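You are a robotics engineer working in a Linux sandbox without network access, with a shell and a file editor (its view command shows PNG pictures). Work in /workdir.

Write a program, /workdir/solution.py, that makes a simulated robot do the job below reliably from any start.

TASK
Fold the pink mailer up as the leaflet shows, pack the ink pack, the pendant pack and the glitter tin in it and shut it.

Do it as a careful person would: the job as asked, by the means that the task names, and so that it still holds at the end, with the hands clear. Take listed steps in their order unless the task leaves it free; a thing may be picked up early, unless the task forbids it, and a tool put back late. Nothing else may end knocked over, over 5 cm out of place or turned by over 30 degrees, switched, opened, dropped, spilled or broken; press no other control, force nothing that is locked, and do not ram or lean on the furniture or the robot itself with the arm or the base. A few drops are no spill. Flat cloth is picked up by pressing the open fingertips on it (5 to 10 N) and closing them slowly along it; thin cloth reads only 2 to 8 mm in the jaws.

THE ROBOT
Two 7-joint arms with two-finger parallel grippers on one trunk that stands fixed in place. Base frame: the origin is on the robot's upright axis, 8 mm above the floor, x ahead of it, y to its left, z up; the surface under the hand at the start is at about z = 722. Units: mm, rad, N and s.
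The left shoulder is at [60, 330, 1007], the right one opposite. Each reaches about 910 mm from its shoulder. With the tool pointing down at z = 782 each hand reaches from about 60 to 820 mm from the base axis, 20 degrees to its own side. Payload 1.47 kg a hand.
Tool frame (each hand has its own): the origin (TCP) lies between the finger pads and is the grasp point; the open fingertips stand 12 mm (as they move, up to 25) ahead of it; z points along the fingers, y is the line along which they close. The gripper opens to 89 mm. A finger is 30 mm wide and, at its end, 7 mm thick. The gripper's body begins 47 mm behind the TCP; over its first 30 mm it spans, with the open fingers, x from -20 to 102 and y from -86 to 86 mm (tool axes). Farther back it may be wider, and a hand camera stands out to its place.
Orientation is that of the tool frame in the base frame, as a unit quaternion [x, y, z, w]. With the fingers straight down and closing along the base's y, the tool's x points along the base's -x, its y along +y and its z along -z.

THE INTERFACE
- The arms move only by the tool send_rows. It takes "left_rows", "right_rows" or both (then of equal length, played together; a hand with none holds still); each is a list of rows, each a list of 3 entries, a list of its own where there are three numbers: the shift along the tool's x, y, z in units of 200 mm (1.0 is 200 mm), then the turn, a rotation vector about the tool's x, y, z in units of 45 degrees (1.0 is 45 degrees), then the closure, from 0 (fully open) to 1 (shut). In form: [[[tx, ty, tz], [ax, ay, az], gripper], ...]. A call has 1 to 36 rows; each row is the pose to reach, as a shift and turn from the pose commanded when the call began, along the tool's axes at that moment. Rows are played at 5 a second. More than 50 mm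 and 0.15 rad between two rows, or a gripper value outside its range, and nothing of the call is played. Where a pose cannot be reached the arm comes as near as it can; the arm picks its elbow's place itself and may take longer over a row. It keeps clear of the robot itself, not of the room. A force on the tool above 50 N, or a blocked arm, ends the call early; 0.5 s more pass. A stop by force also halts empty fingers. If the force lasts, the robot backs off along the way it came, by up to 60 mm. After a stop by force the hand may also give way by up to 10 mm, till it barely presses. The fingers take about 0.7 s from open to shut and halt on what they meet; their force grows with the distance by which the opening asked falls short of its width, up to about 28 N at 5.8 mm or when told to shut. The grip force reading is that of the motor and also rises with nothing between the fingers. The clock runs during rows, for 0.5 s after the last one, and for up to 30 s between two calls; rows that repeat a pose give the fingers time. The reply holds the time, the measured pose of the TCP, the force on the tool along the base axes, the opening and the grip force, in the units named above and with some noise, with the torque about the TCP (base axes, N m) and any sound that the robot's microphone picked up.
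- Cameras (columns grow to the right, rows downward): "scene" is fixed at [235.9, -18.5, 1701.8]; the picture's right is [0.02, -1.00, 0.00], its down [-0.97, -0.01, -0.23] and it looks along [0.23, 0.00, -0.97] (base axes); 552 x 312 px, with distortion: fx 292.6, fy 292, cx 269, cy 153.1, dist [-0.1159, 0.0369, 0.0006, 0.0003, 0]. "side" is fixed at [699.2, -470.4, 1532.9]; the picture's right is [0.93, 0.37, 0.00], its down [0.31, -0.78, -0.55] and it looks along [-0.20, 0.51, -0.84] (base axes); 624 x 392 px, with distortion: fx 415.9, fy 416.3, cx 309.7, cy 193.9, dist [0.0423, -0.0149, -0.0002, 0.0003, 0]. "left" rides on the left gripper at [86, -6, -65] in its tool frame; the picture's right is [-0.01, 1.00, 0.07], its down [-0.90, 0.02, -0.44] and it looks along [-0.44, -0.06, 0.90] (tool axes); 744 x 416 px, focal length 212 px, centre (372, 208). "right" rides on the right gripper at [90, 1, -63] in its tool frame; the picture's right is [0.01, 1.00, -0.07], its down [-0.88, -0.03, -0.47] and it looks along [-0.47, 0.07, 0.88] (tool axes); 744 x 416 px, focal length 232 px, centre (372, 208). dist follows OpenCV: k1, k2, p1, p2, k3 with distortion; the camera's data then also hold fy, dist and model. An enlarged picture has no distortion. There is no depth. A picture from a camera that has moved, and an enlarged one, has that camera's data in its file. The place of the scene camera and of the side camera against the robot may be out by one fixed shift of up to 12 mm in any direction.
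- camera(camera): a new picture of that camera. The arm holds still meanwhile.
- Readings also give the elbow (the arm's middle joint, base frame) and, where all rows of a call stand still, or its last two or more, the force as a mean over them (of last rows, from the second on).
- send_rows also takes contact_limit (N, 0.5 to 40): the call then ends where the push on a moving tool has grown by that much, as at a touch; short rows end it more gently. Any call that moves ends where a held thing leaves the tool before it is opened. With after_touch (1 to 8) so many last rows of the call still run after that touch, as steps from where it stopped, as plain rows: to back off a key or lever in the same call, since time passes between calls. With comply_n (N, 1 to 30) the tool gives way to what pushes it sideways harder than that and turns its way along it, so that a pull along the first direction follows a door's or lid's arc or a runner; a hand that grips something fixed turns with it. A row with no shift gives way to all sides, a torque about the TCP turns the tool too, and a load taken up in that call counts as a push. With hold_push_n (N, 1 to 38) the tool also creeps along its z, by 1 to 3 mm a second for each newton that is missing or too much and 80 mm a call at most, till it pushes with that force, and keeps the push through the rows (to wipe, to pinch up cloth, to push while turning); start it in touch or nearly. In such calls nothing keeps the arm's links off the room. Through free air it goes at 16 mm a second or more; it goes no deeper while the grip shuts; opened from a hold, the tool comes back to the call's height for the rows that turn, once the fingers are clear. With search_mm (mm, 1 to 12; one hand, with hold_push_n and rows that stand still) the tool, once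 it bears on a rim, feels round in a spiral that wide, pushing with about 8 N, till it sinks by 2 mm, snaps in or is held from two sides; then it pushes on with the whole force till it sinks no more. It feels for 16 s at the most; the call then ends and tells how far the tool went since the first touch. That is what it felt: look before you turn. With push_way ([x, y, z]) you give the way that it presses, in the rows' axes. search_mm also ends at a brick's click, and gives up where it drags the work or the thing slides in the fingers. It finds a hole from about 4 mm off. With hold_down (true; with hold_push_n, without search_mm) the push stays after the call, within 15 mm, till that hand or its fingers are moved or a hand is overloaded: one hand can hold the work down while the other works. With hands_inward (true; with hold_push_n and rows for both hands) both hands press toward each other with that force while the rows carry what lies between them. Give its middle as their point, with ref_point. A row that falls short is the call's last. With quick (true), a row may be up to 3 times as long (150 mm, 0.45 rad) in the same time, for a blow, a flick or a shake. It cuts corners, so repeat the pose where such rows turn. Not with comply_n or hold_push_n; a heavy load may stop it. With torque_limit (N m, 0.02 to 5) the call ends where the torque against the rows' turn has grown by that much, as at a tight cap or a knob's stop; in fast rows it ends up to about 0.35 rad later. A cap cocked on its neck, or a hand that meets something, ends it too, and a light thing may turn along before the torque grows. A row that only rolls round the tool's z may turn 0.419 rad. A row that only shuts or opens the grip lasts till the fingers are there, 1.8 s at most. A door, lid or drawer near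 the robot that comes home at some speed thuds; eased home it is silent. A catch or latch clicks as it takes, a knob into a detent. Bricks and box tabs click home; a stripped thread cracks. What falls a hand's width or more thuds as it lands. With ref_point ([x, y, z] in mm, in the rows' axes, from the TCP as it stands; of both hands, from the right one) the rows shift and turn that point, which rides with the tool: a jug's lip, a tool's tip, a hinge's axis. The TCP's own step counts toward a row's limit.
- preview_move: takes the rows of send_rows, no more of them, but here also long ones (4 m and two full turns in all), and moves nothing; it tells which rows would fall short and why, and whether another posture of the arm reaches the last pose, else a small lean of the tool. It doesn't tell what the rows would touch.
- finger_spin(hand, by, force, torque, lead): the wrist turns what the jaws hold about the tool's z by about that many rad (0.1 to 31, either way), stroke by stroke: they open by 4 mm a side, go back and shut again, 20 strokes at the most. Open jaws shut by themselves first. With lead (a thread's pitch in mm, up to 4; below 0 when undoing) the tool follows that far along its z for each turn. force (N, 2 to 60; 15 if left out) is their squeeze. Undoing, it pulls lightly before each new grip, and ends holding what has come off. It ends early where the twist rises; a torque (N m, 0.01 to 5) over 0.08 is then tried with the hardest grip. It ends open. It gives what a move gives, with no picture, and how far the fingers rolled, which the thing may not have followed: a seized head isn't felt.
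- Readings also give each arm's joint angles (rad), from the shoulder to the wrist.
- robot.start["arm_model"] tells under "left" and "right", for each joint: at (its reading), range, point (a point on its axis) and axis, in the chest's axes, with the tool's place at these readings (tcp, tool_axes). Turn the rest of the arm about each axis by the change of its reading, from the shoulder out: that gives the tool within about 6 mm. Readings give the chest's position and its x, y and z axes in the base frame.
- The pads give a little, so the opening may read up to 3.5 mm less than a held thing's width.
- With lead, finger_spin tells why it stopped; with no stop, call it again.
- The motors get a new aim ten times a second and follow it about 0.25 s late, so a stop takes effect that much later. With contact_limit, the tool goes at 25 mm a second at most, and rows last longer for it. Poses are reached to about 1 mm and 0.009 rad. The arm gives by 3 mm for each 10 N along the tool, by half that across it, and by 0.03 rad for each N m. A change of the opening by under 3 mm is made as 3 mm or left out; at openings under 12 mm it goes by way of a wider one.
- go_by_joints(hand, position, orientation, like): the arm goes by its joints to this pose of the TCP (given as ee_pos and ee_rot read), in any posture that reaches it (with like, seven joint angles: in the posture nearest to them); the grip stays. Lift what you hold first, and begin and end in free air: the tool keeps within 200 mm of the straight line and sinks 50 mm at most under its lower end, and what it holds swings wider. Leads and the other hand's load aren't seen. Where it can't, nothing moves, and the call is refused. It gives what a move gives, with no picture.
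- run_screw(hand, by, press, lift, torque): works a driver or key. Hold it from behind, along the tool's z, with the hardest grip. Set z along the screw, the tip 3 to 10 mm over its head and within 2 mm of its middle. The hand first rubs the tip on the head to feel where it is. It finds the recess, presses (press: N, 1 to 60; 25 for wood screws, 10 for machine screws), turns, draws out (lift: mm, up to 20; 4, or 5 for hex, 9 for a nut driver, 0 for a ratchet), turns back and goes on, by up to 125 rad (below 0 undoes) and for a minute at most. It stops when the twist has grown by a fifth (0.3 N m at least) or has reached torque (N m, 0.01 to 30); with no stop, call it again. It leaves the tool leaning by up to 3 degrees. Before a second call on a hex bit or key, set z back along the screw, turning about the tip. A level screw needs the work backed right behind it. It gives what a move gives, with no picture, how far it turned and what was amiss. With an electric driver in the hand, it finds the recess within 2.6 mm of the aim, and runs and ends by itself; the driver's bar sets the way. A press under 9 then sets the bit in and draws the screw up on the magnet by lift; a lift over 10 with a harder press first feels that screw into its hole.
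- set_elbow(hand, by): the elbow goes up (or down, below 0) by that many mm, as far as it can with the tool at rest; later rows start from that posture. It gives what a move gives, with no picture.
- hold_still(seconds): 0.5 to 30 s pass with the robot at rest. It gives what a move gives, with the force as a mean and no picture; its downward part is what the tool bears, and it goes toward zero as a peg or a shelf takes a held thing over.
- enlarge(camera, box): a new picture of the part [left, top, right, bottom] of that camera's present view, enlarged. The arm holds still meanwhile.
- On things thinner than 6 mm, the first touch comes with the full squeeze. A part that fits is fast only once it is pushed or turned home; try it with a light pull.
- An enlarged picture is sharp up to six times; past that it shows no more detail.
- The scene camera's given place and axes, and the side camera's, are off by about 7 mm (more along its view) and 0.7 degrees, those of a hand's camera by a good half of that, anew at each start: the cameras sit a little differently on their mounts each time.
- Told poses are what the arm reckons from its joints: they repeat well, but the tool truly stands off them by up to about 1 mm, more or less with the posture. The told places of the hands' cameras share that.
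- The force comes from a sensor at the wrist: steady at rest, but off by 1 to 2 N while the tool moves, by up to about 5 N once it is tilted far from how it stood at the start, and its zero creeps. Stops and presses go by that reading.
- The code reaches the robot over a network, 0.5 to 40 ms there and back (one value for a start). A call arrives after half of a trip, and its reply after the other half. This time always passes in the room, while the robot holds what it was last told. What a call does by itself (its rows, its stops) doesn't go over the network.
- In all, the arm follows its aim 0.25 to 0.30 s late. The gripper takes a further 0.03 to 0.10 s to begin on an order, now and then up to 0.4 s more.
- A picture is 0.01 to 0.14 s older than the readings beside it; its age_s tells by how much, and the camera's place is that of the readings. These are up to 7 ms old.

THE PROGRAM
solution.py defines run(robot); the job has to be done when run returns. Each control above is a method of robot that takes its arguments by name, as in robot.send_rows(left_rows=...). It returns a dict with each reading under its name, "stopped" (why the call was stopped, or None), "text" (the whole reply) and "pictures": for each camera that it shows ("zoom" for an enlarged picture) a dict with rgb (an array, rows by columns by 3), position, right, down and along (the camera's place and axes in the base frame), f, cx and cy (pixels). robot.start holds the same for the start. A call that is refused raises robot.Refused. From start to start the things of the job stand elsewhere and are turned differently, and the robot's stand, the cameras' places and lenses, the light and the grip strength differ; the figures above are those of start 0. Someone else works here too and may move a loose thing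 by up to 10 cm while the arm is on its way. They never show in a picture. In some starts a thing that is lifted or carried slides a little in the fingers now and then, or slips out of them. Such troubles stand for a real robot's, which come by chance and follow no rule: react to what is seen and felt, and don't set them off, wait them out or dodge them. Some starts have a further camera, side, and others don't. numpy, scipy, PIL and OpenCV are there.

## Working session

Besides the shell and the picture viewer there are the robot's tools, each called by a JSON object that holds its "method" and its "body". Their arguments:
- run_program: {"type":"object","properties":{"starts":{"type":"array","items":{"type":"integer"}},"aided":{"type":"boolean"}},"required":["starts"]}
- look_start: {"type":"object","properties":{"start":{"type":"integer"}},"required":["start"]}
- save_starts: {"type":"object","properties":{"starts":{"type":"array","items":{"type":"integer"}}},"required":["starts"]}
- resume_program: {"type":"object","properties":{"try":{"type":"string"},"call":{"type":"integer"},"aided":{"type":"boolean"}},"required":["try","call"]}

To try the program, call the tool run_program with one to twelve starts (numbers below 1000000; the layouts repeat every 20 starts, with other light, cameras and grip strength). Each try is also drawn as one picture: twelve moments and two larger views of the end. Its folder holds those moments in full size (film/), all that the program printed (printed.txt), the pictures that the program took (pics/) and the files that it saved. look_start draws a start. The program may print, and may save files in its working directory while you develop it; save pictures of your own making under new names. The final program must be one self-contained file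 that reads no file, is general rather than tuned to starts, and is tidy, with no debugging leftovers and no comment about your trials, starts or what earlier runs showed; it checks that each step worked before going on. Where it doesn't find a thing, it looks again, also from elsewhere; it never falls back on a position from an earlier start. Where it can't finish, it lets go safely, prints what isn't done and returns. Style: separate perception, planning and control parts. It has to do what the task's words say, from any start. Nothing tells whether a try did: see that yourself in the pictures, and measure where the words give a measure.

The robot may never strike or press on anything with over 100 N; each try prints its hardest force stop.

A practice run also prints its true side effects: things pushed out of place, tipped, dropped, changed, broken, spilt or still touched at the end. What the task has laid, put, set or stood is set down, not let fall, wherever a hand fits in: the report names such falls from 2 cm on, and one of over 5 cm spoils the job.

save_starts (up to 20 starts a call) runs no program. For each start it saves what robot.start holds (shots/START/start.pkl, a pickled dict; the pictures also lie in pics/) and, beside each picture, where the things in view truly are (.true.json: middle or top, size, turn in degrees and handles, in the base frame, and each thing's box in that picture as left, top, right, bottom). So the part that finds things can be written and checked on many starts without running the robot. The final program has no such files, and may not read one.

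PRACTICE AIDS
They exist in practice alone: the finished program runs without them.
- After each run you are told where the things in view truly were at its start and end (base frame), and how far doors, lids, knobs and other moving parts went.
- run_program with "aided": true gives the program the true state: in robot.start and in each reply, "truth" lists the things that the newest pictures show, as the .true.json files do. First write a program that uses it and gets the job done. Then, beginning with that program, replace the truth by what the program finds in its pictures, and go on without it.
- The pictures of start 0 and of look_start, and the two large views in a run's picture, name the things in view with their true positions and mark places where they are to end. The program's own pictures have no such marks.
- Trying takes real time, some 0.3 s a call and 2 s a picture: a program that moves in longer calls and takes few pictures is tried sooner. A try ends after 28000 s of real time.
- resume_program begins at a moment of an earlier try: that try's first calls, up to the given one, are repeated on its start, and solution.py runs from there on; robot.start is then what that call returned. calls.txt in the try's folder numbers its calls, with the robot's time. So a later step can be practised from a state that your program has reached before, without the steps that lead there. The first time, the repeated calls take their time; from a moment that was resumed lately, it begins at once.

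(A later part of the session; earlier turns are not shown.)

View /workdir/runs/063_start317/film.png

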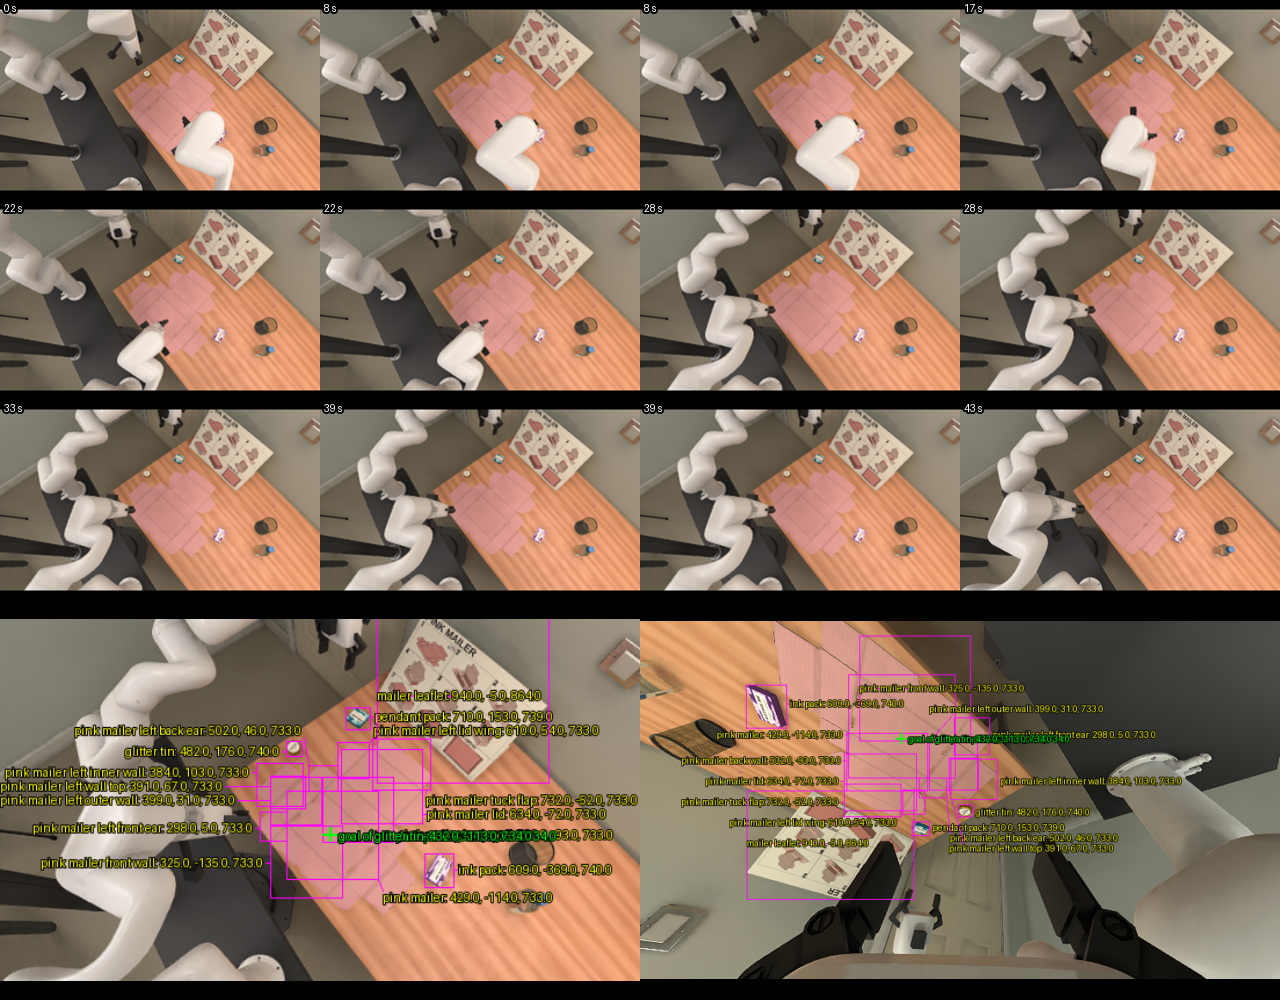

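```bash
cd /workdir; cat src/00_base.py src/10_model.py src/20_perception.py
```

```text
"""Folds the pink mailer as its leaflet shows, packs three things in it and shuts it.

Parts: geometry, models, perception, planning, control, the job.
Lengths are in mm and angles in degrees. Most places are given in the mailer's frame: the origin
lies on the table under the middle of its floor, u points to the lid, v to the left and w up.
"""
import re
from collections import namedtuple
from contextlib import suppress
from itertools import combinations

import cv2
import numpy as np
from scipy.spatial.transform import Rotation

# ======================================================================== geometry

U, V, W = np.eye(3)
HANDS = ("left", "right")
SIDE = {"left": 1, "right": -1}
OTHER = {"left": "right", "right": "left"}


class Trouble(Exception):
    """A step did not go as planned."""


def vec(*values):
    return np.array(values, float)


def sin(angle):
    return np.sin(np.radians(angle))


def cos(angle):
    return np.cos(np.radians(angle))


def wrap(angle, period=360):
    return (angle + period / 2) % period - period / 2


def bearing(way):
    return np.degrees(np.arctan2(way[1], way[0]))


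def steps(first, last, size):
    """Evenly spaced values from first to last, at most size apart."""
    return np.linspace(first, last, int(np.ceil(abs(last - first) / size)) + 1)


def turn(axis, angle):
    """The rotation about a unit axis."""
    x, y, z = axis
    cross = np.array([[0, -z, y], [z, 0, -x], [-y, x, 0]], float)
    return np.eye(3) + sin(angle) * cross + (1 - cos(angle)) * cross @ cross


def rectangle(u0, u1, v0, v1):
    return [(u0, v0), (u1, v0), (u1, v1), (u0, v1)]


def raised(outline, height):
    """Plane points as points in space at one height."""
    return np.c_[np.asarray(outline, float), np.full(len(outline), float(height))]
# ======================================================================== models

CARD = 3.0                   # thickness; the creases lie at half of it
FLOOR_U, FLOOR_V = 71.4, 113.3
WALL = 68.0                  # from crease to crease
RIM = WALL + CARD / 2        # height of the upper creases
EAR_V, WING_V = 110.0, 102.3
LID, LEDGE = 140.0, 6.6
PINK = (0.27, 0.085)         # red and blue against green, as logarithms


class Panel:
    """A flat convex piece of the blank that is creased to its parent."""

    def __init__(self, parent, pivot, axis, outline, creased):
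        self.parent, self.pivot, self.axis = parent, vec(*pivot, CARD / 2), axis
        self.outline = np.array(outline, float)
        along = np.roll(self.outline, -1, 0) - self.outline
        outward = along[:, ::-1] * (1, -1) / np.linalg.norm(along, axis=1)[:, None]
        outward *= np.sign(((self.outline - self.outline.mean(0)) * outward).sum(1))[:, None]
        self.normals = np.vstack([W, -W, raised(outward, 0)])
        self.offsets = np.r_[CARD, 0, (outward * self.outline).sum(1)]
        self.is_cut = np.array([False, False] + [i not in creased for i in range(len(along))])
        marks = []
        for corner, edge, normal in zip(self.outline, along, outward):
            length = np.linalg.norm(edge)
            count = int(length / 7)
            marks += [(*(corner + edge * (i + 0.5) / count), face, *(edge / length), 0, *normal, 0)
                      for i in range(count) for face in (0, CARD)]
        self.marks = np.reshape(marks, (-1, 3, 3))     # point, direction of its edge, outward

    def distance(self, points):
        """A lower bound of the points' distances from the panel, in the panel's frame."""
        return (points @ self.normals.T - self.offsets).max(1)


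def make_panels():
    back, top = FLOOR_U + WALL, FLOOR_V + WALL
    tuck, inner = back + LID, top + LEDGE
    corner = [(tuck + 37.6 + 24 * sin(a), 74.3 + 24 * cos(a)) for a in (0, 30, 60, 90)]
    flap = [(tuck, -98.3), (tuck, 98.3)] + corner + [(u, -v) for u, v in corner[::-1]]
    ear = [(74, EAR_V), (137, EAR_V), (134, 153), (121, 177), (78, 177)]
    wing = [(274, WING_V), (141, WING_V), (150, 124), (165, 139), (183, 151), (200, 160.8), (251, 160.8)]
    panels = {
        "floor": Panel(None, (FLOOR_U, 0), V, rectangle(-FLOOR_U, FLOOR_U, -FLOOR_V, FLOOR_V), (0, 1, 2, 3)),
        "front": Panel("floor", (-FLOOR_U, 0), V, rectangle(-139, -FLOOR_U, -EAR_V, EAR_V), (0, 1, 2)),
        "back": Panel("floor", (FLOOR_U, 0), -V, rectangle(FLOOR_U, back, -EAR_V, EAR_V), (0, 1, 2, 3)),
        "lid": Panel("back", (back, 0), -V, rectangle(back, tuck, -WING_V, WING_V), (0, 1, 2, 3)),
        "flap": Panel("lid", (tuck, 0), -V, flap, (0,)),
    }
    for hand, side in SIDE.items():
        for name, parent, v, outline, creased in (
                ("front ear", "front", EAR_V, np.multiply(ear, (-1, 1)), (0,)),
                ("back ear", "back", EAR_V, ear, (0,)),
                ("outer", "floor", FLOOR_V, rectangle(-71.8, 71.8, FLOOR_V, top), (0, 2)),
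                ("ledge", hand + " outer", top, rectangle(-68.7, 68.7, top, inner), (0, 2)),
                ("inner", hand + " ledge", inner, [(-68.5, inner), (68.5, inner), (65.7, 254), (-65.7, 254)], (0,)),
                ("wing", "lid", WING_V, wing, (0,))):
            panels[f"{hand} {name}"] = Panel(parent, (0, side * v), side * U, np.multiply(outline, (1, side)), creased)
        wall = panels[hand + " inner"]
        wall.marks = wall.marks[abs(abs(wall.marks[:, 0, 0]) - 38) > 17]     # the tabs stand out here
    return panels


PANELS = make_panels()
NOTHING, FACE, CUT = range(3)


class Mailer:
    """Where the mailer stands and how far each of its creases is bent."""

    def __init__(self, origin, yaw, bends=None):
        self.origin, self.yaw, self.axes = np.array(origin, float), yaw, turn(W, yaw)
        self.bends = dict.fromkeys(PANELS, 0.0) | (bends or {})

    def bent(self, bends):
        return Mailer(self.origin, self.yaw, self.bends | bends)

    def world(self, points):
        return self.origin + np.asarray(points) @ self.axes.T

    def local(self, points):
        return (points - self.origin) @ self.axes

    def contains(self, point):
        return bool((abs(self.local(point))[:2] < (FLOOR_U, FLOOR_V)).all())

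    def frames(self):
        """For each panel the rotation and shift from the flat blank to the base frame."""
        frames = {None: (self.axes, self.origin)}
        for name, panel in PANELS.items():
            axes, shift = frames[panel.parent]
            bend = turn(panel.axis, self.bends[name])
            frames[name] = (axes @ bend, shift + axes @ (panel.pivot - bend @ panel.pivot))
        del frames[None]
        return frames

    def outlines(self):
        return [raised(PANELS[name].outline, CARD / 2) @ axes.T + shift
                for name, (axes, shift) in self.frames().items()]

    def distance(self, points):
        return np.min([PANELS[name].distance((points - shift) @ axes)
                       for name, (axes, shift) in self.frames().items()], axis=0)

    def cast(self, eye, rays):
        """What each ray from the eye meets first, and after how many of its lengths."""
        depth, kind = np.full(len(rays), np.inf), np.full(len(rays), NOTHING)
        for name, (axes, shift) in self.frames().items():
            panel = PANELS[name]
            normals = panel.normals @ axes.T
            slope = normals @ rays.T + 1e-12
            meet = (panel.offsets - normals @ (eye - shift))[:, None] / slope
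            entries = np.where(slope < 0, meet, -np.inf)
            entry = entries.max(0)
            hit = (entry > 0) & (entry < np.where(slope > 0, meet, np.inf).min(0)) & (entry < depth)
            depth[hit] = entry[hit]
            kind[hit] = np.where(panel.is_cut[entries[:, hit].argmax(0)], CUT, FACE)
        return kind, depth


# The face is what stands out from the table in a picture: length, width, corner radius and depth.
# The tint is the colour of its print, and period the turn after which it looks the same.
Thing = namedtuple("Thing", "name length width face tint period")
THINGS = (Thing("ink pack", 77, 46.5, (77, 46.5, 1, 17), (0.12, 0.35), 180),
          Thing("pendant pack", 51.5, 51.5, (51.5, 51.5, 1, 17), (-0.33, 0.05), 90),
          Thing("glitter tin", 47.5, 47.5, (39, 39, 19.5, 0), (0.17, -0.45), 15))
THING_HEIGHT = 17.0

OPEN = 89.0                  # the jaws' full opening
TIP = 25.0                   # from the TCP to the shut fingertips
FINGER = 15.5                # half a finger's width
WRIST = (76, 272)            # from the shut fingertips to the wrist: across and along the tool
ARM = 625                    # from the shoulder to the wrist, nearly stretched


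def setback(gap):
    """How far the fingertips draw back as the jaws open."""
    return 54.4 - np.sqrt(55 ** 2 - (gap / 2 - 8.5) ** 2)


def hand_blocks(gap):
    """The hand as blocks (x0, x1, y0, y1, z0, z1) in tool axes, from the shut fingertips."""
    half, z = gap / 2, -setback(gap)
    blocks = [(-21, 21, -32, 32, -100, -72), (-36, 36, -52, 52, -175, -100), (-57, -30, -22, 22, -143, -105),
              (30, 80, -7, 7, -125, -108), (72, 112, -20, 20, -125, -86), (-42, 42, -42, 42, -300, -175)]
    finger = [(FINGER, half, half + 7, z - 12, z), (FINGER, half, half + 14, z - 40, z - 12),
              (FINGER, half + 2, half + 26, z - 54, z - 40), (FINGER, half + 8, half + 34, z - 68, z - 54),
              (11, 30, 52 + 0.8 * half, -115, -60 - 0.6 * half)]
    return blocks + [(-x, x, side * y0, side * y1, z0, z1) for x, y0, y1, z0, z1 in finger for side in (1, -1)]


def block_points(block, spacing=1000):
    grid = np.meshgrid(*(steps(low, high, spacing) for low, high in np.reshape(block, (3, 2))))
    return np.stack(grid, -1).reshape(-1, 3)
# ======================================================================== perception

class Camera:
    """What has been learnt about one camera: the error of its told place, and its colours."""

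    def __init__(self, name):
        self.name = name
        self.error = np.zeros(6)
        self.spread = vec(4, 4, 10, 0.5, 0.5, 0.5) * (1 if name in HANDS else 2.5)
        self.grey = self.unmix = None


def chroma(rgb):
    """Red and blue against green, whatever the brightness."""
    level = np.log(rgb + 8)
    return level[..., ::2] - level[..., 1:2]


class View:
    """One undistorted picture."""

    def __init__(self, camera, picture, robot_parts=()):
        self.camera = camera
        self.rgb = np.asarray(picture["rgb"], np.float32)
        self.position = vec(*picture["position"])
        self.axes = np.c_[picture["right"], picture["down"], picture["along"]]
        self.f, self.centre = picture["f"], vec(picture["cx"], picture["cy"]) - 0.5
        self.robot_parts, self.clear = robot_parts, None
        self.blot_out_robot()

    def place(self, error=None):
        error = self.camera.error if error is None else error
        return (self.position + self.axes @ error[:3],
                self.axes @ Rotation.from_rotvec(error[3:], degrees=True).as_matrix())

    def project(self, points, error=None):
        """The points' pixels and depths."""
        eye, axes = self.place(error)
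        seen = (points - eye) @ axes
        return self.centre + self.f * seen[..., :2] / np.maximum(seen[..., 2:], 5), seen[..., 2]

    def rays(self, pixels):
        return raised((pixels - self.centre) / self.f, 1) @ self.place()[1].T

    def blot_out_robot(self):
        self.clear = self.rgb.copy()
        for part in self.robot_parts:
            pixels, depth = self.project(part)
            if depth.max() > 25:
                hull = cv2.convexHull(np.int32(np.round(pixels.clip(-9000, 9000))))
                cv2.fillConvexPoly(self.clear, hull, (np.nan,) * 3)

    def colours(self, pixels):
        """The colours at these pixels; not a number off the picture and on the robot."""
        return cv2.remap(self.clear, np.float32(pixels), None, cv2.INTER_LINEAR, borderValue=(np.nan,) * 3)

    def shares(self, rgb):
        """How much of the card's colour and of the table's there is in each colour."""
        shares = (chroma(rgb) - self.camera.grey) @ self.camera.unmix
        return shares[..., 0], shares[..., 1]

    def clutter(self, points):
        """The share of the points behind which something else than the table shows."""
        return np.mean(self.shares(self.colours(self.project(points[None])[0]))[1] < 0.5)


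class Plan:
    """A grid on a level plane, to look at pictures from straight above."""

    def __init__(self, middle, reach, cell):
        self.cell, self.corner = cell, middle - vec(reach, reach, 0)
        count = int(2 * reach / cell) + 1
        columns, rows = np.meshgrid(np.arange(count), np.arange(count))
        self.points = self.corner + cell * np.dstack([columns, rows, 0 * rows])

    def colours(self, view):
        return view.colours(view.project(self.points)[0])

    def shadow(self, view, outlines):
        """A mask of the cells that these outlines hide from the view's camera."""
        eye, mask = view.place()[0], np.zeros(self.points.shape[:2], np.uint8)
        for outline in outlines:
            drop = np.maximum(eye[2] - outline[:, 2:], 10)
            cells = (eye + (outline - eye) * (eye[2] - self.corner[2]) / drop - self.corner)[:, :2] / self.cell
            cv2.fillConvexPoly(mask, np.int32(np.round(cells * 8)), 1, shift=3)
        return mask


def grown(mask, cells):
    return cv2.dilate(np.uint8(mask), cv2.getStructuringElement(cv2.MORPH_ELLIPSE, (2 * cells + 1,) * 2)) > 0


def sweep_for_mailer(view, mailer, reach, yaws):
    """The place within reach at which the mailer's outline best matches what is pink in the view."""
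    cell, half = 5, 400
    plan = Plan(mailer.origin, reach + half, cell)
    pink = chroma(plan.colours(view)).sum(-1)
    pink = np.float32(np.nan_to_num(pink - np.nanmedian(pink)).clip(-0.3, 0.5))
    stencil, found = Plan(mailer.origin, half, cell), []
    for yaw in yaws:
        inside = stencil.shadow(view, Mailer(mailer.origin, yaw, mailer.bends).outlines()) > 0
        around = grown(inside, 4) & ~inside
        match = cv2.matchTemplate(pink, np.float32(inside / inside.sum() - around / around.sum()), cv2.TM_CCORR)
        _, score, _, best = cv2.minMaxLoc(match)
        found.append((score, Mailer(mailer.origin + vec(*best, 0) * cell - vec(reach, reach, 0), yaw, mailer.bends)))
    return max(found, key=lambda entry: entry[0])


def learn_colours(views, mailer):
    """Takes the colours of card and table from views of the blank. Each camera has its own cast."""
    plan = Plan(mailer.world((100, 0, 0)), 330, 4)
    by_lid, table = mailer.local(plan.points)[..., 0] > FLOOR_U, []
    for view in views:
        tints, inside = chroma(plan.colours(view)), plan.shadow(view, mailer.outlines()) > 0
        shown = ~np.isnan(tints[..., 0])
        card = tints[shown & ~grown(~inside, 4)]
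        if len(card) < 100:
            raise Trouble(f"the {view.camera.name} camera doesn't show the blank")
        view.camera.grey = np.median(card, axis=0) - PINK
        table.append(tints[shown & by_lid & grown(inside, 12) & ~grown(inside, 4)] - view.camera.grey)
    for view in views:
        view.camera.unmix = np.linalg.pinv([PINK, np.median(np.vstack(table), axis=0)], 0.08)


Borders = namedtuple("Borders", "panel point pixel normal scale faint")


def borders(view, mailer, names=PANELS):
    """The points at which the view should show a panel end; before more card such a border is faint."""
    frames, order = mailer.frames(), list(PANELS)
    panel = np.concatenate([np.full(len(PANELS[name].marks), order.index(name)) for name in names])
    point = np.vstack([PANELS[name].marks[:, 0] for name in names])
    marks = np.vstack([PANELS[name].marks @ frames[name][0].T + np.outer(U, frames[name][1]) for name in names])
    pixel, depth = view.project(marks[:, 0])
    along = view.project(marks[:, 0] + marks[:, 1])[0] - pixel
    outward = view.project(marks[:, 0] + marks[:, 2])[0] - pixel
    normal = along[:, ::-1] * (1, -1) / (np.linalg.norm(along, axis=1)[:, None] + 1e-9)
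    normal *= np.sign((normal * outward).sum(1))[:, None]
    keep = np.flatnonzero((depth > 30) & (pixel > 2).all(1) & (pixel < vec(*view.rgb.shape[1::-1]) - 3).all(1))
    offsets = (-2.5, -0.05, 0.5, 2, 1 + 4 * view.f / depth[keep, None])
    aside = np.vstack([pixel[keep] + normal[keep] * offset for offset in offsets])
    kind, reach = (np.reshape(values, (5, -1)) for values in mailer.cast(view.place()[0], view.rays(aside)))
    plain = (kind[2:4] == CUT).all(0) | (kind[2:] != FACE).all(0)
    shown = (kind[:2] == FACE).all(0) & (abs(reach[1] - depth[keep]) < 2.5) & (plain | (reach[3] > depth[keep] + 12))
    keep = keep[shown]
    return Borders(panel[keep], point[keep], pixel[keep], normal[keep], view.f / depth[keep], ~plain[shown])


def falls(rows):
    """How much each row falls at each place: over a wide span, and with the stress on a narrow one."""
    wide = (rows[:, :-4] + rows[:, 1:-3] - rows[:, 3:-1] - rows[:, 4:]) / 2
    return np.array([wide, rows[:, 1:-3] - rows[:, 3:-1] + wide / 2])


def border_misses(view, expected, reach):
    """How many pixels out from each expected border the panel does end.

    It is infinite where no end lies within reach (mm), and not a number where the view is blocked.
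    """
    if not len(expected.pixel):
        return np.zeros(0)
    limit = np.clip(reach * expected.scale, 2.5, 40)
    offsets = np.arange(-int(limit.max()) - 4, int(limit.max()) + 5)
    lines = expected.pixel[:, None] + offsets[:, None] * expected.normal[:, None]
    along = (expected.normal[:, ::-1] * (1, -1) * np.clip(expected.scale, 0.6, 3)[:, None])[:, None]
    strips = view.colours(np.hstack([lines + along * shift for shift in (-3, -1.5, 0, 1.5, 3)]))
    strips = strips.reshape(len(lines), 5, -1, 3).mean(1)
    card, table = view.shares(strips)
    middle = len(offsets) // 2
    in_view = (card + table)[:, middle - 4:middle + 5].max(1) > 0.45
    fall, sharp = falls(card.clip(0, 1.3)) + abs(falls(3 * np.log(strips.mean(-1) + 8))) * expected.faint[:, None]
    before, here, after = sharp[:, :-2], sharp[:, 1:-1], sharp[:, 2:]
    places = offsets[3:-3] + (after - before) / (2 * np.maximum(2 * here - before - after, 1e-6))
    peaks = (here >= before) & (here > after) & (fall[:, 1:-1] > 0.4) & (abs(places) < limit[:, None])
    places = np.where(peaks, places, np.inf)
    misses = places[np.arange(len(places)), abs(places).argmin(1)]
    return np.where(in_view, misses, np.nan)


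def agreement(views, mailer, names=PANELS, slack=2.0):
    """How many of the expected borders the views bear out, and how many they don't."""
    found = missing = 0.0
    for view in views:
        expected = borders(view, mailer, names)
        misses = border_misses(view, expected, 2 * slack) / np.maximum(slack * expected.scale, 1.2)
        fits = np.exp(-misses[~np.isnan(misses)] ** 2 / 2)
        found, missing = found + fits.sum(), missing + (1 - fits).sum()
    return found, missing


def carried_by(crease):
    """The panels that a crease moves."""
    names = [crease]
    for name, panel in PANELS.items():
        if panel.parent in names:
            names.append(name)
    return names


def merit(views, mailer, names=PANELS):
    found, missing = agreement(views, mailer, names, 3.0)
    return found - 0.4 * missing


def scan_crease(views, mailer, crease, angles):
    """The mailer with that crease at the angle which the views bear out best."""
    def score(angle):
        return merit(views, mailer.bent({crease: angle}), carried_by(crease)) - 0.02 * abs(angle - mailer.bends[crease])
    return mailer.bent({crease: max(angles, key=score)})


def fit_mailer(views, prior, reaches, names=PANELS, creases=(), cameras=(), height_spread=0.05):
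    """Adjusts the mailer's place, these creases and these cameras' errors to the named panels' borders."""
    spread = np.concatenate([(15, 15, height_spread, 5), np.full(len(creases), 3.0)]
                            + [camera.spread for camera in cameras])
    values = np.concatenate([np.zeros(4 + len(creases))] + [camera.error for camera in cameras])

    def unpack(values):
        bends = {name: prior.bends[name] + change for name, change in zip(creases, values[4:])}
        return (Mailer(prior.origin + values[:3], prior.yaw + values[3], prior.bends | bends),
                dict(zip(cameras, values[4 + len(creases):].reshape(-1, 6))))

    def residuals(values):
        mailer, errors = unpack(values)
        axes, shifts = map(np.array, zip(*mailer.frames().values()))
        parts = []
        for view, seen in matches:
            points = np.einsum("nij,nj->ni", axes[seen.panel], seen.point) + shifts[seen.panel]
            miss = ((view.project(points, errors.get(view.camera))[0] - seen.pixel) * seen.normal).sum(1)
            parts.append(miss / np.hypot(0.5, 0.6 * seen.scale))
        return np.concatenate(parts)

    for reach in reaches:
        matches = []
        for view in views:
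            expected = borders(view, unpack(values)[0], names)
            misses = border_misses(view, expected, reach)
            seen = Borders(*(field[np.isfinite(misses)] for field in expected))
            matches.append((view, seen._replace(pixel=seen.pixel + seen.normal * misses[np.isfinite(misses), None])))
        start, nudges = residuals(values), 0.01 * np.eye(len(values))
        slopes = np.array([residuals(values + nudge) - start for nudge in nudges]).T / 0.01
        change = np.zeros(len(values))
        for width in (reach / 2, reach / 3, reach / 4, reach / 4, reach / 4):
            weighted = slopes.T * 0.25 / (1 + ((start + slopes @ change) / max(width, 1)) ** 2)
            change = np.linalg.solve(weighted @ slopes + np.diag(spread ** -2.0),
                                     -weighted @ start - values / spread ** 2)
        values = values + change
        for camera, error in unpack(values)[1].items():
            camera.error = error
    return unpack(values)[0]


def calibrate(views, mailer, height_spread):
    """Finds the flat blank and, with it as their target, the errors of the cameras."""
    cameras = list(dict.fromkeys(view.camera for view in views))
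    for reaches in ((30, 20, 12, 7), (4, 2.5, 2.5)):
        mailer = fit_mailer(views, mailer, reaches, cameras=cameras, height_spread=height_spread)
        for view in views:
            view.blot_out_robot()
    return mailer


def track(views, before, expected, locked):
    """Follows the mailer through a step that should have left some creases at the expected angles."""
    changed = {name for crease in expected for name in carried_by(crease)}
    mailer = fit_mailer(views, before.bent(expected), (18, 10, 5), [name for name in PANELS if name not in changed])
    for crease in (name for name in PANELS if name in expected):
        low, high = sorted((before.bends[crease], expected[crease]))
        mailer = scan_crease(views, mailer, crease, steps(max(low - 15, min(low, 0)), high + 20, 3))
    loose = {name for crease in PANELS if mailer.bends[crease] > 8 for name in carried_by(crease)} - locked
    return fit_mailer(views, mailer, (8, 5, 3, 2.5), creases=[name for name in PANELS if name in loose])


def confidence(views, mailer):
    found, missing = agreement(views, mailer)
    return found / (found + missing + 10)


def find_fallen(views, mailer):
    """A mailer that has slipped from the jaws lies on its floor or on its lid, with the other one aslant."""
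    states = [mailer.bent({"floor": floor, "back": back, "front": 68})
              for back in steps(0, 44, 2) for floor in (0, back)]
    return max(states, key=lambda state: merit(views, state))


Sighting = namedtuple("Sighting", "score foot yaw")
SURE = 0.45                  # the least score of a sighting that is believed


def match_thing(view, thing, middle, reach, cell):
    """For each cell within reach of middle: how well the thing lying there fits the view, and at which turn."""
    length, width, corner, depth = thing.face
    top, bottom = (Plan(middle + W * height, reach + 60, cell) for height in (THING_HEIGHT, THING_HEIGHT - depth))
    card, table = view.shares(np.array([top.colours(view), bottom.colours(view)]))
    ground = np.minimum(card + table, 2 + 2.5 * table).max(0)
    solid = np.float32(np.nan_to_num((0.8 - ground) / 0.5, nan=0.5).clip(0, 1))
    tint = np.nan_to_num(chroma(top.colours(view)) - view.camera.grey)
    full = np.hypot(*thing.tint)
    strength = tint @ thing.tint / full
    tinted = np.float32((strength > 0.4 * full) & (strength > 0.85 * np.linalg.norm(tint, axis=-1)))
    grid, blur, scores = Plan(np.zeros(3), 60, cell).points, 1.5 + cell, []
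    yaws = np.arange(0, thing.period if corner < 10 else 1, 3 * cell)
    for yaw in yaws:
        beyond = abs(grid @ turn(W, yaw))[..., :2] - (length / 2 - corner, width / 2 - corner)
        outside = np.linalg.norm(beyond.clip(0), axis=-1) + beyond.max(-1).clip(None, 0) - corner
        band = abs(outside) * np.exp(-(outside / blur) ** 2 / 2)
        parts = (band * (outside < 0), band * (outside > 0), outside < 5)
        within, around, printed = (cv2.matchTemplate(image, np.float32(part / part.sum()), cv2.TM_CCORR)
                                   for image, part in zip((solid, solid, tinted), parts))
        scores.append((within - around) * (printed / 0.12).clip(0, 1))
    return np.max(scores, axis=0), yaws[np.argmax(scores, axis=0)]


def spot_thing(views, thing, middle, reach, cell):
    """The best match for a thing on middle's level. Of several views, two from different places must agree on it."""
    scores, yaws = map(np.array, zip(*(match_thing(view, thing, middle, reach, cell) for view in views)))
    if len(views) > 1:
        nearby = [cv2.dilate(score, np.ones((7, 7))) for score in scores]
        agreed = np.max([np.minimum(nearby[i], nearby[k]) for i, k in combinations(range(len(views)), 2)
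                         if np.linalg.norm(views[i].position - views[k].position) > 60], axis=0)
        scores = np.minimum(scores, agreed + scores / 20)
    best = _, row, column = np.unravel_index(scores.argmax(), scores.shape)
    return Sighting(scores[best], middle + vec(column, row, 0) * cell - vec(reach, reach, 0), yaws[best])
```

```bash
cd /workdir; cat src/40_control.py; cat dev/lib.py; cat dev/hooks.py; cat dev/build.py
```

```text
# ======================================================================== control

class Hand:
    """One arm, commanded in the mailer's frame with v toward its own side."""

    def __init__(self, rig, name):
        self.rig, self.name, self.mirror = rig, name, np.diag((1.0, SIDE[name], 1))
        self.aim = self.measured()

    def reading(self, name):
        return self.rig.readings[f"{self.name}_{name}"]

    def measured(self):
        axes = Rotation.from_quat(self.reading("ee_rot")).as_matrix()
        gap = float(np.clip(self.reading("finger_gap"), 0, OPEN))
        return Pose(self.reading("ee_pos") + axes[:, 2] * TIP, axes, gap)

    def to_base(self, pose):
        frame = self.rig.frame
        return Pose(frame.world(self.mirror @ pose.tip), frame.axes @ self.mirror @ pose.axes @ self.mirror, pose.gap)

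    def to_own(self, pose):
        frame = self.rig.frame
        return Pose(self.mirror @ frame.local(pose.tip), self.mirror @ frame.axes.T @ pose.axes @ self.mirror, pose.gap)

    def locate(self, sighting):
        """A seen thing's place and turn."""
        frame = self.rig.frame
        return (self.mirror @ frame.local(sighting.foot))[:2], (sighting.yaw - frame.yaw) * SIDE[self.name]

    def route(self, poses):
        """The poses in the base frame, each with its gap."""
        route = [self.aim]
        for pose in poses:
            route.append(self.to_base(pose._replace(gap=route[-1].gap) if pose.gap is None else pose))
        return route[1:]

    @property
    def pose(self):
        return self.to_own(self.aim)

    @property
    def reached(self):
        return self.to_own(self.measured())

    @property
    def force(self):
        return self.mirror @ self.rig.frame.axes.T @ self.reading("wrist_force")

    @property
    def is_holding(self):
        """Whether one of the things keeps the jaws apart."""
        return self.reached.gap > max(30, self.aim.gap + 4)

    @property
    def grips_card(self):
        return self.aim.gap < CARD / 2 < self.reached.gap

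    @property
    def shoulder(self):
        start = self.rig.robot.start
        point = np.add(start["chest position"], start["arm_model"][self.name]["point"][0])
        return self.mirror @ self.rig.frame.local(point)

    @property
    def other(self):
        return self.rig.hands[OTHER[self.name]]

    def trust_reading(self, share=1.0):
        """Takes the measured pose as the commanded one, as the robot does after a stop."""
        self.aim = between(self.aim, self.measured()._replace(gap=self.aim.gap), share)

    def go(self, *poses, **options):
        return self.rig.move({self: poses}, **options)

    def carry(self, *poses, **options):
        """Moves gripped card; tells whether it has stayed in the jaws."""
        self.go(*poses, carrier=self, **options)
        return self.grips_card

    def touch(self, pose, force):
        """Feels its way to the pose; tells whether it met something."""
        return self.go(pose, step=2, contact_limit=force)

    def press(self, force, poses=None):
        """Pushes straight down, and goes on doing so while the other hand works."""
        down = -self.aim.axes[2]
        self.go(*(poses or [self.pose] * 3), hold_push_n=force, hold_down=True, push_way=down.tolist())

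    def pin(self, pose, force, brace=0):
        """Presses the card on the table without dragging it sideways."""
        self.go(moved(pose, w=20), moved(pose, w=1))
        self.press(force)
        ease = (self.force - U * brace) / 2
        self.press(force, [moved(self.pose, *ease[:2] * share) for share in (0.5, 1, 1)])

    def rise(self, height):
        self.trust_reading()
        top = moved(self.pose, w=height)
        self.go(moved(self.pose, w=22), step=8)
        self.trust_reading()
        self.go(top)

    def set_down(self):
        """Lowers a held thing till it stands, and eases the jaws off it."""
        self.touch(moved(self.pose, w=2 - self.pose.tip[2]), 3)
        self.go(*[moved(self.pose, gap=self.reached.gap + 6)] * 2)

    def about_trunk(self, pose):
        """A pose that is given in the base frame, with y toward the hand's own side."""
        return self.to_own(Pose(self.mirror @ pose.tip, self.mirror @ pose.axes @ self.mirror, pose.gap))

    def take_posture(self, pose):
        """Goes near the pose by the joints, in the posture for which all moves are planned, if the arm can."""
        for shift in (0, 40, -40):
            goal = self.to_base(moved(pose, u=shift, w=abs(shift)))
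            with suppress(self.rig.robot.Refused):
                self.rig.readings = self.rig.robot.go_by_joints(
                    hand=self.name, position=(goal.tip - goal.axes[:, 2] * TIP).tolist(),
                    orientation=Rotation.from_matrix(goal.axes).as_quat().tolist(), like=POSTURE)
                self.trust_reading()
                return
        self.go(pose, remedies=0)

    def make_room(self, attempt, joint_at_end):
        """Changes the arms' postures after a pose was out of reach, in another way at each attempt."""
        here = self.pose
        if attempt == 0 and joint_at_end and is_free_above(here, BLANK.bent(self.rig.frame.bends), self.mirror):
            self.take_posture(self.about_trunk(STRAIGHT_WRIST))
            self.go(moved(resting(0), w=120), moved(here, w=OVER_LID - here.tip[2]), here, remedies=0)
        else:
            hand, shift = ((self, 250), (self.other, 250), (self, -90), (self, 250))[attempt]
            with suppress(self.rig.robot.Refused):
                self.rig.readings = self.rig.robot.set_elbow(hand=hand.name, by=shift)

    def unwind(self):
        """Turns a wrist back that has flipped over, since that shortens the arm's reach."""
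        if self.reading("joint angles")[5] < 0:
            self.go(moved(self.pose, w=120), self.about_trunk(STRAIGHT_WRIST))
            self.take_posture(self.pose)
            self.go(moved(resting(0), w=120))

    def back_off(self, gap, distance):
        self.go(*[moved(self.pose, gap=gap)] * 2)
        self.go(moved(self.pose, back=distance), step=15)

    def withdraw(self):
        """Lets go of whatever is held and backs away."""
        self.trust_reading()
        if self.is_holding:
            self.set_down()
        self.back_off(min(OPEN, self.reached.gap + 12), 110)


def between(first, last, share):
    twist = Rotation.from_matrix(first.axes.T @ last.axes).as_rotvec()
    return Pose(first.tip + (last.tip - first.tip) * share,
                first.axes @ Rotation.from_rotvec(twist * share).as_matrix(),
                first.gap + (last.gap - first.gap) * share)


def change(first, last):
    """The TCP's shift and turn from one pose to another, in the first one's axes."""
    shift = last.tip - first.tip - (last.axes[:, 2] - first.axes[:, 2]) * TIP
    return first.axes.T @ shift, Rotation.from_matrix(first.axes.T @ last.axes).as_rotvec(degrees=True)


def spaced(firsts, goals, step, swing):
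    """Rows that lead hands from their first poses through the goals, within these limits a row."""
    rows = []
    for lasts in goals:
        legs = list(zip(firsts, lasts))
        count = max(int(np.max(np.linalg.norm(change(*leg), axis=1) / (step, swing))) + 1 for leg in legs)
        rows += [[between(*leg, (i + 1) / count) for leg in legs] for i in range(count)]
        firsts = lasts
    return rows


def as_row(origin, pose):
    shift, twist = change(origin, pose)
    return [(shift / 200).tolist(), (twist / 45).tolist(), float(np.clip(1 - pose.gap / OPEN, 0, 1))]


class Rig:
    """Both arms."""
    ROWS = 36

    def __init__(self, robot):
        self.robot, self.readings, self.frame = robot, robot.start, BLANK
        self.hands = {name: Hand(self, name) for name in HANDS}
        self.clicks = 0

    def bodies(self):
        """The hands as convex bodies in the base frame."""
        poses = [hand.measured() for hand in self.hands.values()]
        return [block_points(block) @ pose.axes.T + pose.tip for pose in poses for block in hand_blocks(pose.gap)]

    def move(self, paths, step=40, swing=8, remedies=4, carrier=None, **options):
        """Leads hands through equally many poses each; tells whether a touch or a slip ended that early."""
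        hands, remedies, jolted = list(paths), list(range(remedies)), False
        rows = list(zip(*(hand.route(poses) for hand, poses in paths.items())))
        while rows:
            rows, stopped_before = spaced([hand.aim for hand in hands], rows, step, swing), self.readings["stopped"]
            played, stop, short = self.play(hands, rows[:self.ROWS], options)
            if carrier and not carrier.grips_card:
                return True
            if "held thing left" in stop:      # springy card does that; the steps check their grips
                played -= not stopped_before
            elif stop and "contact_limit" in options:
                return True
            elif stop and not jolted:          # card that snaps past an edge jolts the hand once
                played, step, swing, jolted = played - 1, min(step, 2), 1, True
            elif stop or (short and not remedies):
                raise Trouble(stop or short[0])
            elif short:
                self.hands[short[1]].make_room(remedies.pop(0), "at its end" in short[0])
                played -= 1
            rows = rows[played:]
        return False

    def play(self, hands, rows, options):
        """Sends one call; tells in which row it ended, what stopped it and which hand fell short."""
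        gaps = [hand.aim.gap for hand in hands]
        reply = self.readings = self.robot.send_rows(**options, **{
            f"{hand.name}_rows": [as_row(hand.aim, row[i]) for row in rows] for i, hand in enumerate(hands)})
        self.clicks += reply["text"].partition("heard")[2].count("click")
        stop = reply["stopped"] or ""
        short = re.search(r"(left|right) hand out of reach.*", reply["text"])
        row = re.search(r"row (\d+)", stop or (short[0] if short else ""))
        played = min(int(row[1]), len(rows)) if row else len(rows)
        for hand, poses, gap in zip(hands, zip(*rows[:played]), gaps):
            hand.aim = poses[-1]
            if "hold_push_n" in options or max(pose.gap for pose in poses) > gap + 1:
                hand.trust_reading()
            elif np.linalg.norm(hand.force) < 3:
                hand.trust_reading(0.5)
        for hand in self.hands.values():
            if stop or (short and short[1] == hand.name):
                hand.trust_reading()
        return played, stop, short
"""exec the src modules into this namespace + debugging helpers"""
import glob,pickle,json,time,sys
for _f in sorted(glob.glob('/workdir/src/*.py')): exec(compile(open(_f).read(),_f,'exec'))
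np.set_printoptions(precision=2,suppress=True,linewidth=200)
def overlay(view,m,k=1.):
    im=cv2.resize(np.uint8(view.rgb[...,::-1]*np.where(view.robot[...,None],(1,.8,.6),1)),None,fx=k,fy=k,interpolation=cv2.INTER_CUBIC if k>1 else cv2.INTER_AREA)
    b=borders(view,m); ms=border_misses(view,b,3)
    for p,d in zip(b.pixel,ms):
        if not np.isnan(d): cv2.circle(im,tuple(np.int32(((p+.5)*k-.5)*16)),16,(0,255,0) if abs(d)<1.5 else (0,255,255) if np.isfinite(d) else (255,0,0),-1,cv2.LINE_AA,4)
    return im
def montage(ims,n,f='/workdir/v/b.png'):
    H=max(i.shape[0] for i in ims); Wd=max(i.shape[1] for i in ims)
    ims=[np.pad(i,((0,H-i.shape[0]),(0,Wd-i.shape[1]),(0,0))) for i in ims]; ims+=[ims[0]*0]*(-len(ims)%n)
    cv2.imwrite(f,np.vstack([np.hstack(ims[i:i+n]) for i in range(0,len(ims),n)]))
def parts_of(r):
    out=[]
    for h in HANDS:
        R=Rotation.from_quat(r[h+'_ee_rot']).as_matrix(); t=vec(*r[h+'_ee_pos'])+R[:,2]*TIP
        out+=[block_points(b)@R.T+t for b in hand_blocks(min(89,max(0,r[h+'_finger_gap'])))]
    return out
def overlay(view,m,k=1.):
    im=cv2.resize(np.uint8(view.rgb[...,::-1]*np.where(np.isnan(view.clear),(1,.8,.6),1)),None,fx=k,fy=k,interpolation=cv2.INTER_CUBIC if k>1 else cv2.INTER_AREA)
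    if m is None: return im
    b=borders(view,m); ms=border_misses(view,b,3)
    for p,d,s in zip(b.pixel,ms,b.scale):
        if not np.isnan(d): cv2.circle(im,tuple(np.int32(((p+.5)*k-.5)*16)),24,(0,255,0) if abs(d)<1.5*max(1,s) else (0,255,255) if np.isfinite(d) else (255,0,0),-1,cv2.LINE_AA,4)
    return im
class Run:
    def __init__(s,name):
        s.d=f'/workdir/runs/{name}/'; s.S,s.L=pickle.load(open(s.d+'data.pkl','rb'))
        ns=[int(l.split()[0]) for l in open(s.d+'calls.txt') if l.split()[-1]=='enlarge']
        fs=sorted(glob.glob(s.d+'pics/*_zoom.png'),key=lambda f:int(f.split('/')[-1].split('_')[0]))
        s.f=dict(zip(ns[::-1],fs[::-1])); s.cams={}
        for k,c in s.S[max(s.S)]['cams'].items(): s.cams[k]=Camera(k); vars(s.cams[k]).update(c)
    def view(s,v): return View(s.cams[v['cam']],dict(v['pic'],rgb=cv2.imread(s.f[v['n']])[...,::-1]),v['parts'])
    def look(s,n):
        l=next(l for l in s.L if l['n']==n); return l,[s.view(v) for v in l['views']]
TRUE={'front wall':'front','back wall':'back','lid':'lid','tuck flap':'flap'}
for _h in HANDS: TRUE|={f'{_h} {a}':f'{_h} {b}' for a,b in(('front ear',)*2,('back ear',)*2,('outer wall','outer'),('wall top','ledge'),('inner wall','inner'),('lid wing','wing'))}
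def tb(l): return {TRUE[k]:t['now'] for k,t in l['truth'].items() if k in TRUE and t.get('now') is not None}
def shot(i):
    st=pickle.load(open(f'/workdir/shots/{i}/start.pkl','rb')); vs=[]
    T={t['name']:t for g in glob.glob(f'/workdir/shots/{i}/pics/*.true.json') for t in json.load(open(g))['things']}
    for c in ('scene',)+HANDS:
        p=dict(st['pictures'][c])
        if p.get('dist') is not None:
            K=np.array([[p['f'],0,p['cx']-.5],[0,p['f'],p['cy']-.5],[0,0,1.]]); p['rgb']=cv2.undistort(np.uint8(p['rgb']),K,np.array(p['dist']))
        vs.append(View(Camera(c),p,parts_of(st)))
    t=T['pink mailer']; return st,vs,T,Mailer((*t['centre'][:2],t['foot_top_z'][0]),t['yaw']+90)


# ---- dev hooks
import pickle, base64, traceback, time, inspect
LOG=open('log.txt','w'); QLOG=open('q.txt','w')
def log(*a): print(*a,file=LOG,flush=True)
f1=lambda v: ','.join('%.1f'%a for a in v)
f0=lambda v: ','.join('%.0f'%a for a in v)
TRUE={'front wall':'front','back wall':'back','lid':'lid','tuck flap':'flap'}
for _h in HANDS: TRUE|={f'{_h} {a}':f'{_h} {b}' for a,b in(('front ear',)*2,('back ear',)*2,('outer wall','outer'),('wall top','ledge'),('inner wall','inner'),('lid wing','wing'))}
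SH={v:''.join(w[0] for w in k.split()).upper() for k,v in TRUE.items()}
class Spy:
    def __init__(s,robot,n=0,start=None):
        s.r,s.n,s.T,s.Refused,s.D=robot,n,{},robot.Refused,[]; s.start=dict(robot.start); s.P=[]
        if start: s.start['pictures']={c:dict(p,rgb=np.zeros(p['rgb'],np.uint8)) for c,p in start.items()}
    def __getattr__(s,name):
        def call(**k):
            s.n+=1; r=getattr(s.r,name)(**k)
            if 'left_joint angles' in r: print(s.n,where(),*r['left_joint angles'],*r['right_joint angles'],file=QLOG,flush=True)
            if name=='send_rows': s.last=r
            for t in r.get('truth') or []: s.T[t['name'].replace('pink mailer ','')]=t
            return r
        return call
def where():
    return next((f.function for f in inspect.stack(0)[2:] if hasattr(Job,f.function) and f.function not in('both','look','insist')),'')
def _play(self,hands,rows,options,_f=Rig.play):
    try: return _f(self,hands,rows,options)
    finally:
        r=self.robot.last; extra=[l for l in r['text'].split('\n') if not l.startswith(('time_s','left_','right_','chest','stopped in','left joints allow','right joints allow'))]
        st=r['stopped'] or ''; st='TOUCH' if 'as much as was asked' in st else st.replace('the held thing left the tool; the commanded pose is now the measured one','LEFT')[:120]
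        for h,p in zip(hands,rows[-1]):
            e=h.reached.tip-h.to_own(p).tip
            log(f"  #{self.robot.n} {where()} {h.name[0]}",f0(h.reached.tip),*(['e',f1(e)] if abs(e).max()>1.5 else []),'F',f0(h.force),*(['gap',h.reading('finger_gap')] if .5<h.reading('finger_gap')<88 else []),*(['q7=%.0f'%np.degrees(h.reading('joint angles')[6]),'el',f0(h.reading('elbow'))] if abs(h.reading('joint angles')[6])>2.85 else []),*(['oF',f0(h.other.force)] if abs(h.other.force).max()>3 else []),st,' '.join(extra)[:200])
Rig.play=_play
def _view(self,name,points=None,_f=Job.view):
    v=_f(self,name,points); v.n=self.robot.n; return v
Job.view=_view
def report(job,tag):
    T=job.robot.T; m=job.mailer; out=[]
    if 'pink mailer' in T:
        t=T['pink mailer']; out=['err',f1(-m.local(vec(*t['centre']))[:2]),'%.1f'%wrap(m.yaw-t['yaw']-90,180)]
    tr={TRUE[k]:t.get('now') for k,t in T.items() if k in TRUE}
    log(f'#{job.robot.n} LOOK {tag}',f0(m.origin),'%.1f'%m.yaw,*out,*[f"{SH[k]}={b:.0f}"+(f"/{tr[k]:.0f}" if tr.get(k) is not None else '') for k,b in m.bends.items() if k in SH and (k in job.exp or k=='back' and 30<b<85 or abs(b-(b if tr.get(k) is None else tr[k]))>(15 if 'ear' in k or 'ledge' in k else 5.5))])
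def slim(v): return dict(cam=v.camera.name,n=v.n,parts=v.robot_parts,pic=dict(position=v.position,right=v.axes[:,0],down=v.axes[:,1],along=v.axes[:,2],f=v.f,cx=v.centre[0]+.5,cy=v.centre[1]+.5))
def _views(self,expected=None,_f=Job.views):
    self.vs=_f(self,expected); return self.vs
Job.views=_views
mstate=lambda m:(m.origin,m.yaw,dict(m.bends))
def _look(self,expected=None,*a,_f=Job.look,**k):
    self.robot.T.clear(); before=mstate(self.mailer); self.exp=expected or {}
    try: return _f(self,expected,*a,**k)
    finally:
        report(self,where()+' c%.2f'%confidence(self.vs,self.mailer))
        self.robot.D.append(dict(n=self.robot.n,where=where(),before=before,expected=self.exp,after=mstate(self.mailer),views=[slim(v) for v in self.vs],truth=dict(self.robot.T)))
Job.look=_look
def _cal(views,m,hs,_f=calibrate):
    r=_f(views,m,hs); log('  CAL',*['%.2f'%confidence([v],r) for v in views]); return r
calibrate=_cal
def _spot(views,thing,middle,reach,cell,_f=spot_thing):
    view=views[0]; s=_f(views,thing,middle,reach,cell); t=SPY[0].T.get(thing.name)
    SPY[0].P.append(dict(views=[slim(v) for v in views],thing=thing.name,middle=middle,reach=reach,cell=cell,truth=t))
    log(f'  SPOT {view.n} {view.camera.name}{len(views)} {thing.name} {s.score:.2f}',*(['err',f1((s.foot-t['centre'])[:2]),'%.0f'%wrap(s.yaw-t['yaw'],thing.period)] if t else [f0(s.foot)])); return s
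spot_thing=_spot; SPY=[]
def _stages(self,_f=Job.stages):
    def wrapped(i,name,fn):
        def go():
            log(f'== {i} {name} call {self.robot.n} t={self.rig.readings["time_s"]} first={self.first.name}')
            STATES[i]=dict(n=self.robot.n,m=mstate(self.mailer),first=self.first.name,cams={k:dict(vars(c)) for k,c in self.cameras.items()},aims={k:tuple(h.aim) for k,h in self.rig.hands.items()},
                readings={k:v for k,v in self.rig.readings.items() if k not in('pictures','truth','arm_model')},start={c:dict(p,rgb=p['rgb'].shape) for c,p in self.robot.start['pictures'].items()})
            if i>=LAST: raise SystemExit
            try: fn()
            except Exception: log(traceback.format_exc()[-600:]); raise
            if i==0: self.exp={}; report(self,'survey'); log('  ',self.robot.T.get('pink mailer',{}).get('foot_top_z'),*[f1(c.error) for c in self.cameras.values()])
        return name,go
    if RESUME:
        S=RESUME; self.rig.frame=Mailer(*S['m']); self.first=self.rig.hands[S['first']]; self.second=self.first.other
        for k,c in S['cams'].items(): vars(self.cameras[k]).update(c)
        for k,a in S['aims'].items(): self.rig.hands[k].aim=Pose(*a)
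    return [wrapped(i,*s) for i,s in enumerate(_f(self)) if i>=FIRST]
Job.stages=_stages
STATES={}
def run(robot,_f=run):
    global RESUME
    RESUME=RESUME and pickle.loads(base64.b64decode(RESUME))
    spy=Spy(robot,RESUME['n'],RESUME['start']) if RESUME else Spy(robot)
    SPY.append(spy)
    if RESUME: spy.start|=RESUME['readings']
    if RESUME: Rig.__init__=lambda self,robot,_f=Rig.__init__:(_f(self,robot),setattr(self,'readings',dict(robot.start)),robot.start.update({h+'_joint angles':[1,-.3,-.5,2.1,-.2,1.3,-2.6] for h in HANDS}))[0]
    try: _f(spy)
    except SystemExit: pass
    except Exception: log(traceback.format_exc()[-600:])
    pickle.dump(spy.P,open('spots.pkl','wb')); pickle.dump((STATES,spy.D),open('data.pkl','wb'))
"""build.py final | dev [last_stage] | resume RUN STAGE [last_stage]"""
import sys,glob,pickle,base64
src='\n\n'.join(open(f).read() for f in sorted(glob.glob('/workdir/src/*.py'))); a=sys.argv[1:]
if a[0]!='final':
    src+=open('/workdir/dev/hooks.py').read()
    if a[0]=='dev': src+=f"RESUME=None; FIRST=0; LAST={a[1] if len(a)>1 else 99}\n"
    else:
        S=pickle.load(open(f'/workdir/runs/{a[1]}/data.pkl','rb'))[0][int(a[2])]; print('call',S['n'])
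        src+=f"RESUME={base64.b64encode(pickle.dumps(S))!r}; FIRST={a[2]}; LAST={a[3] if len(a)>3 else 99}\n"
compile(src,'solution.py','exec'); open('/workdir/solution.py','w').write(src)
```

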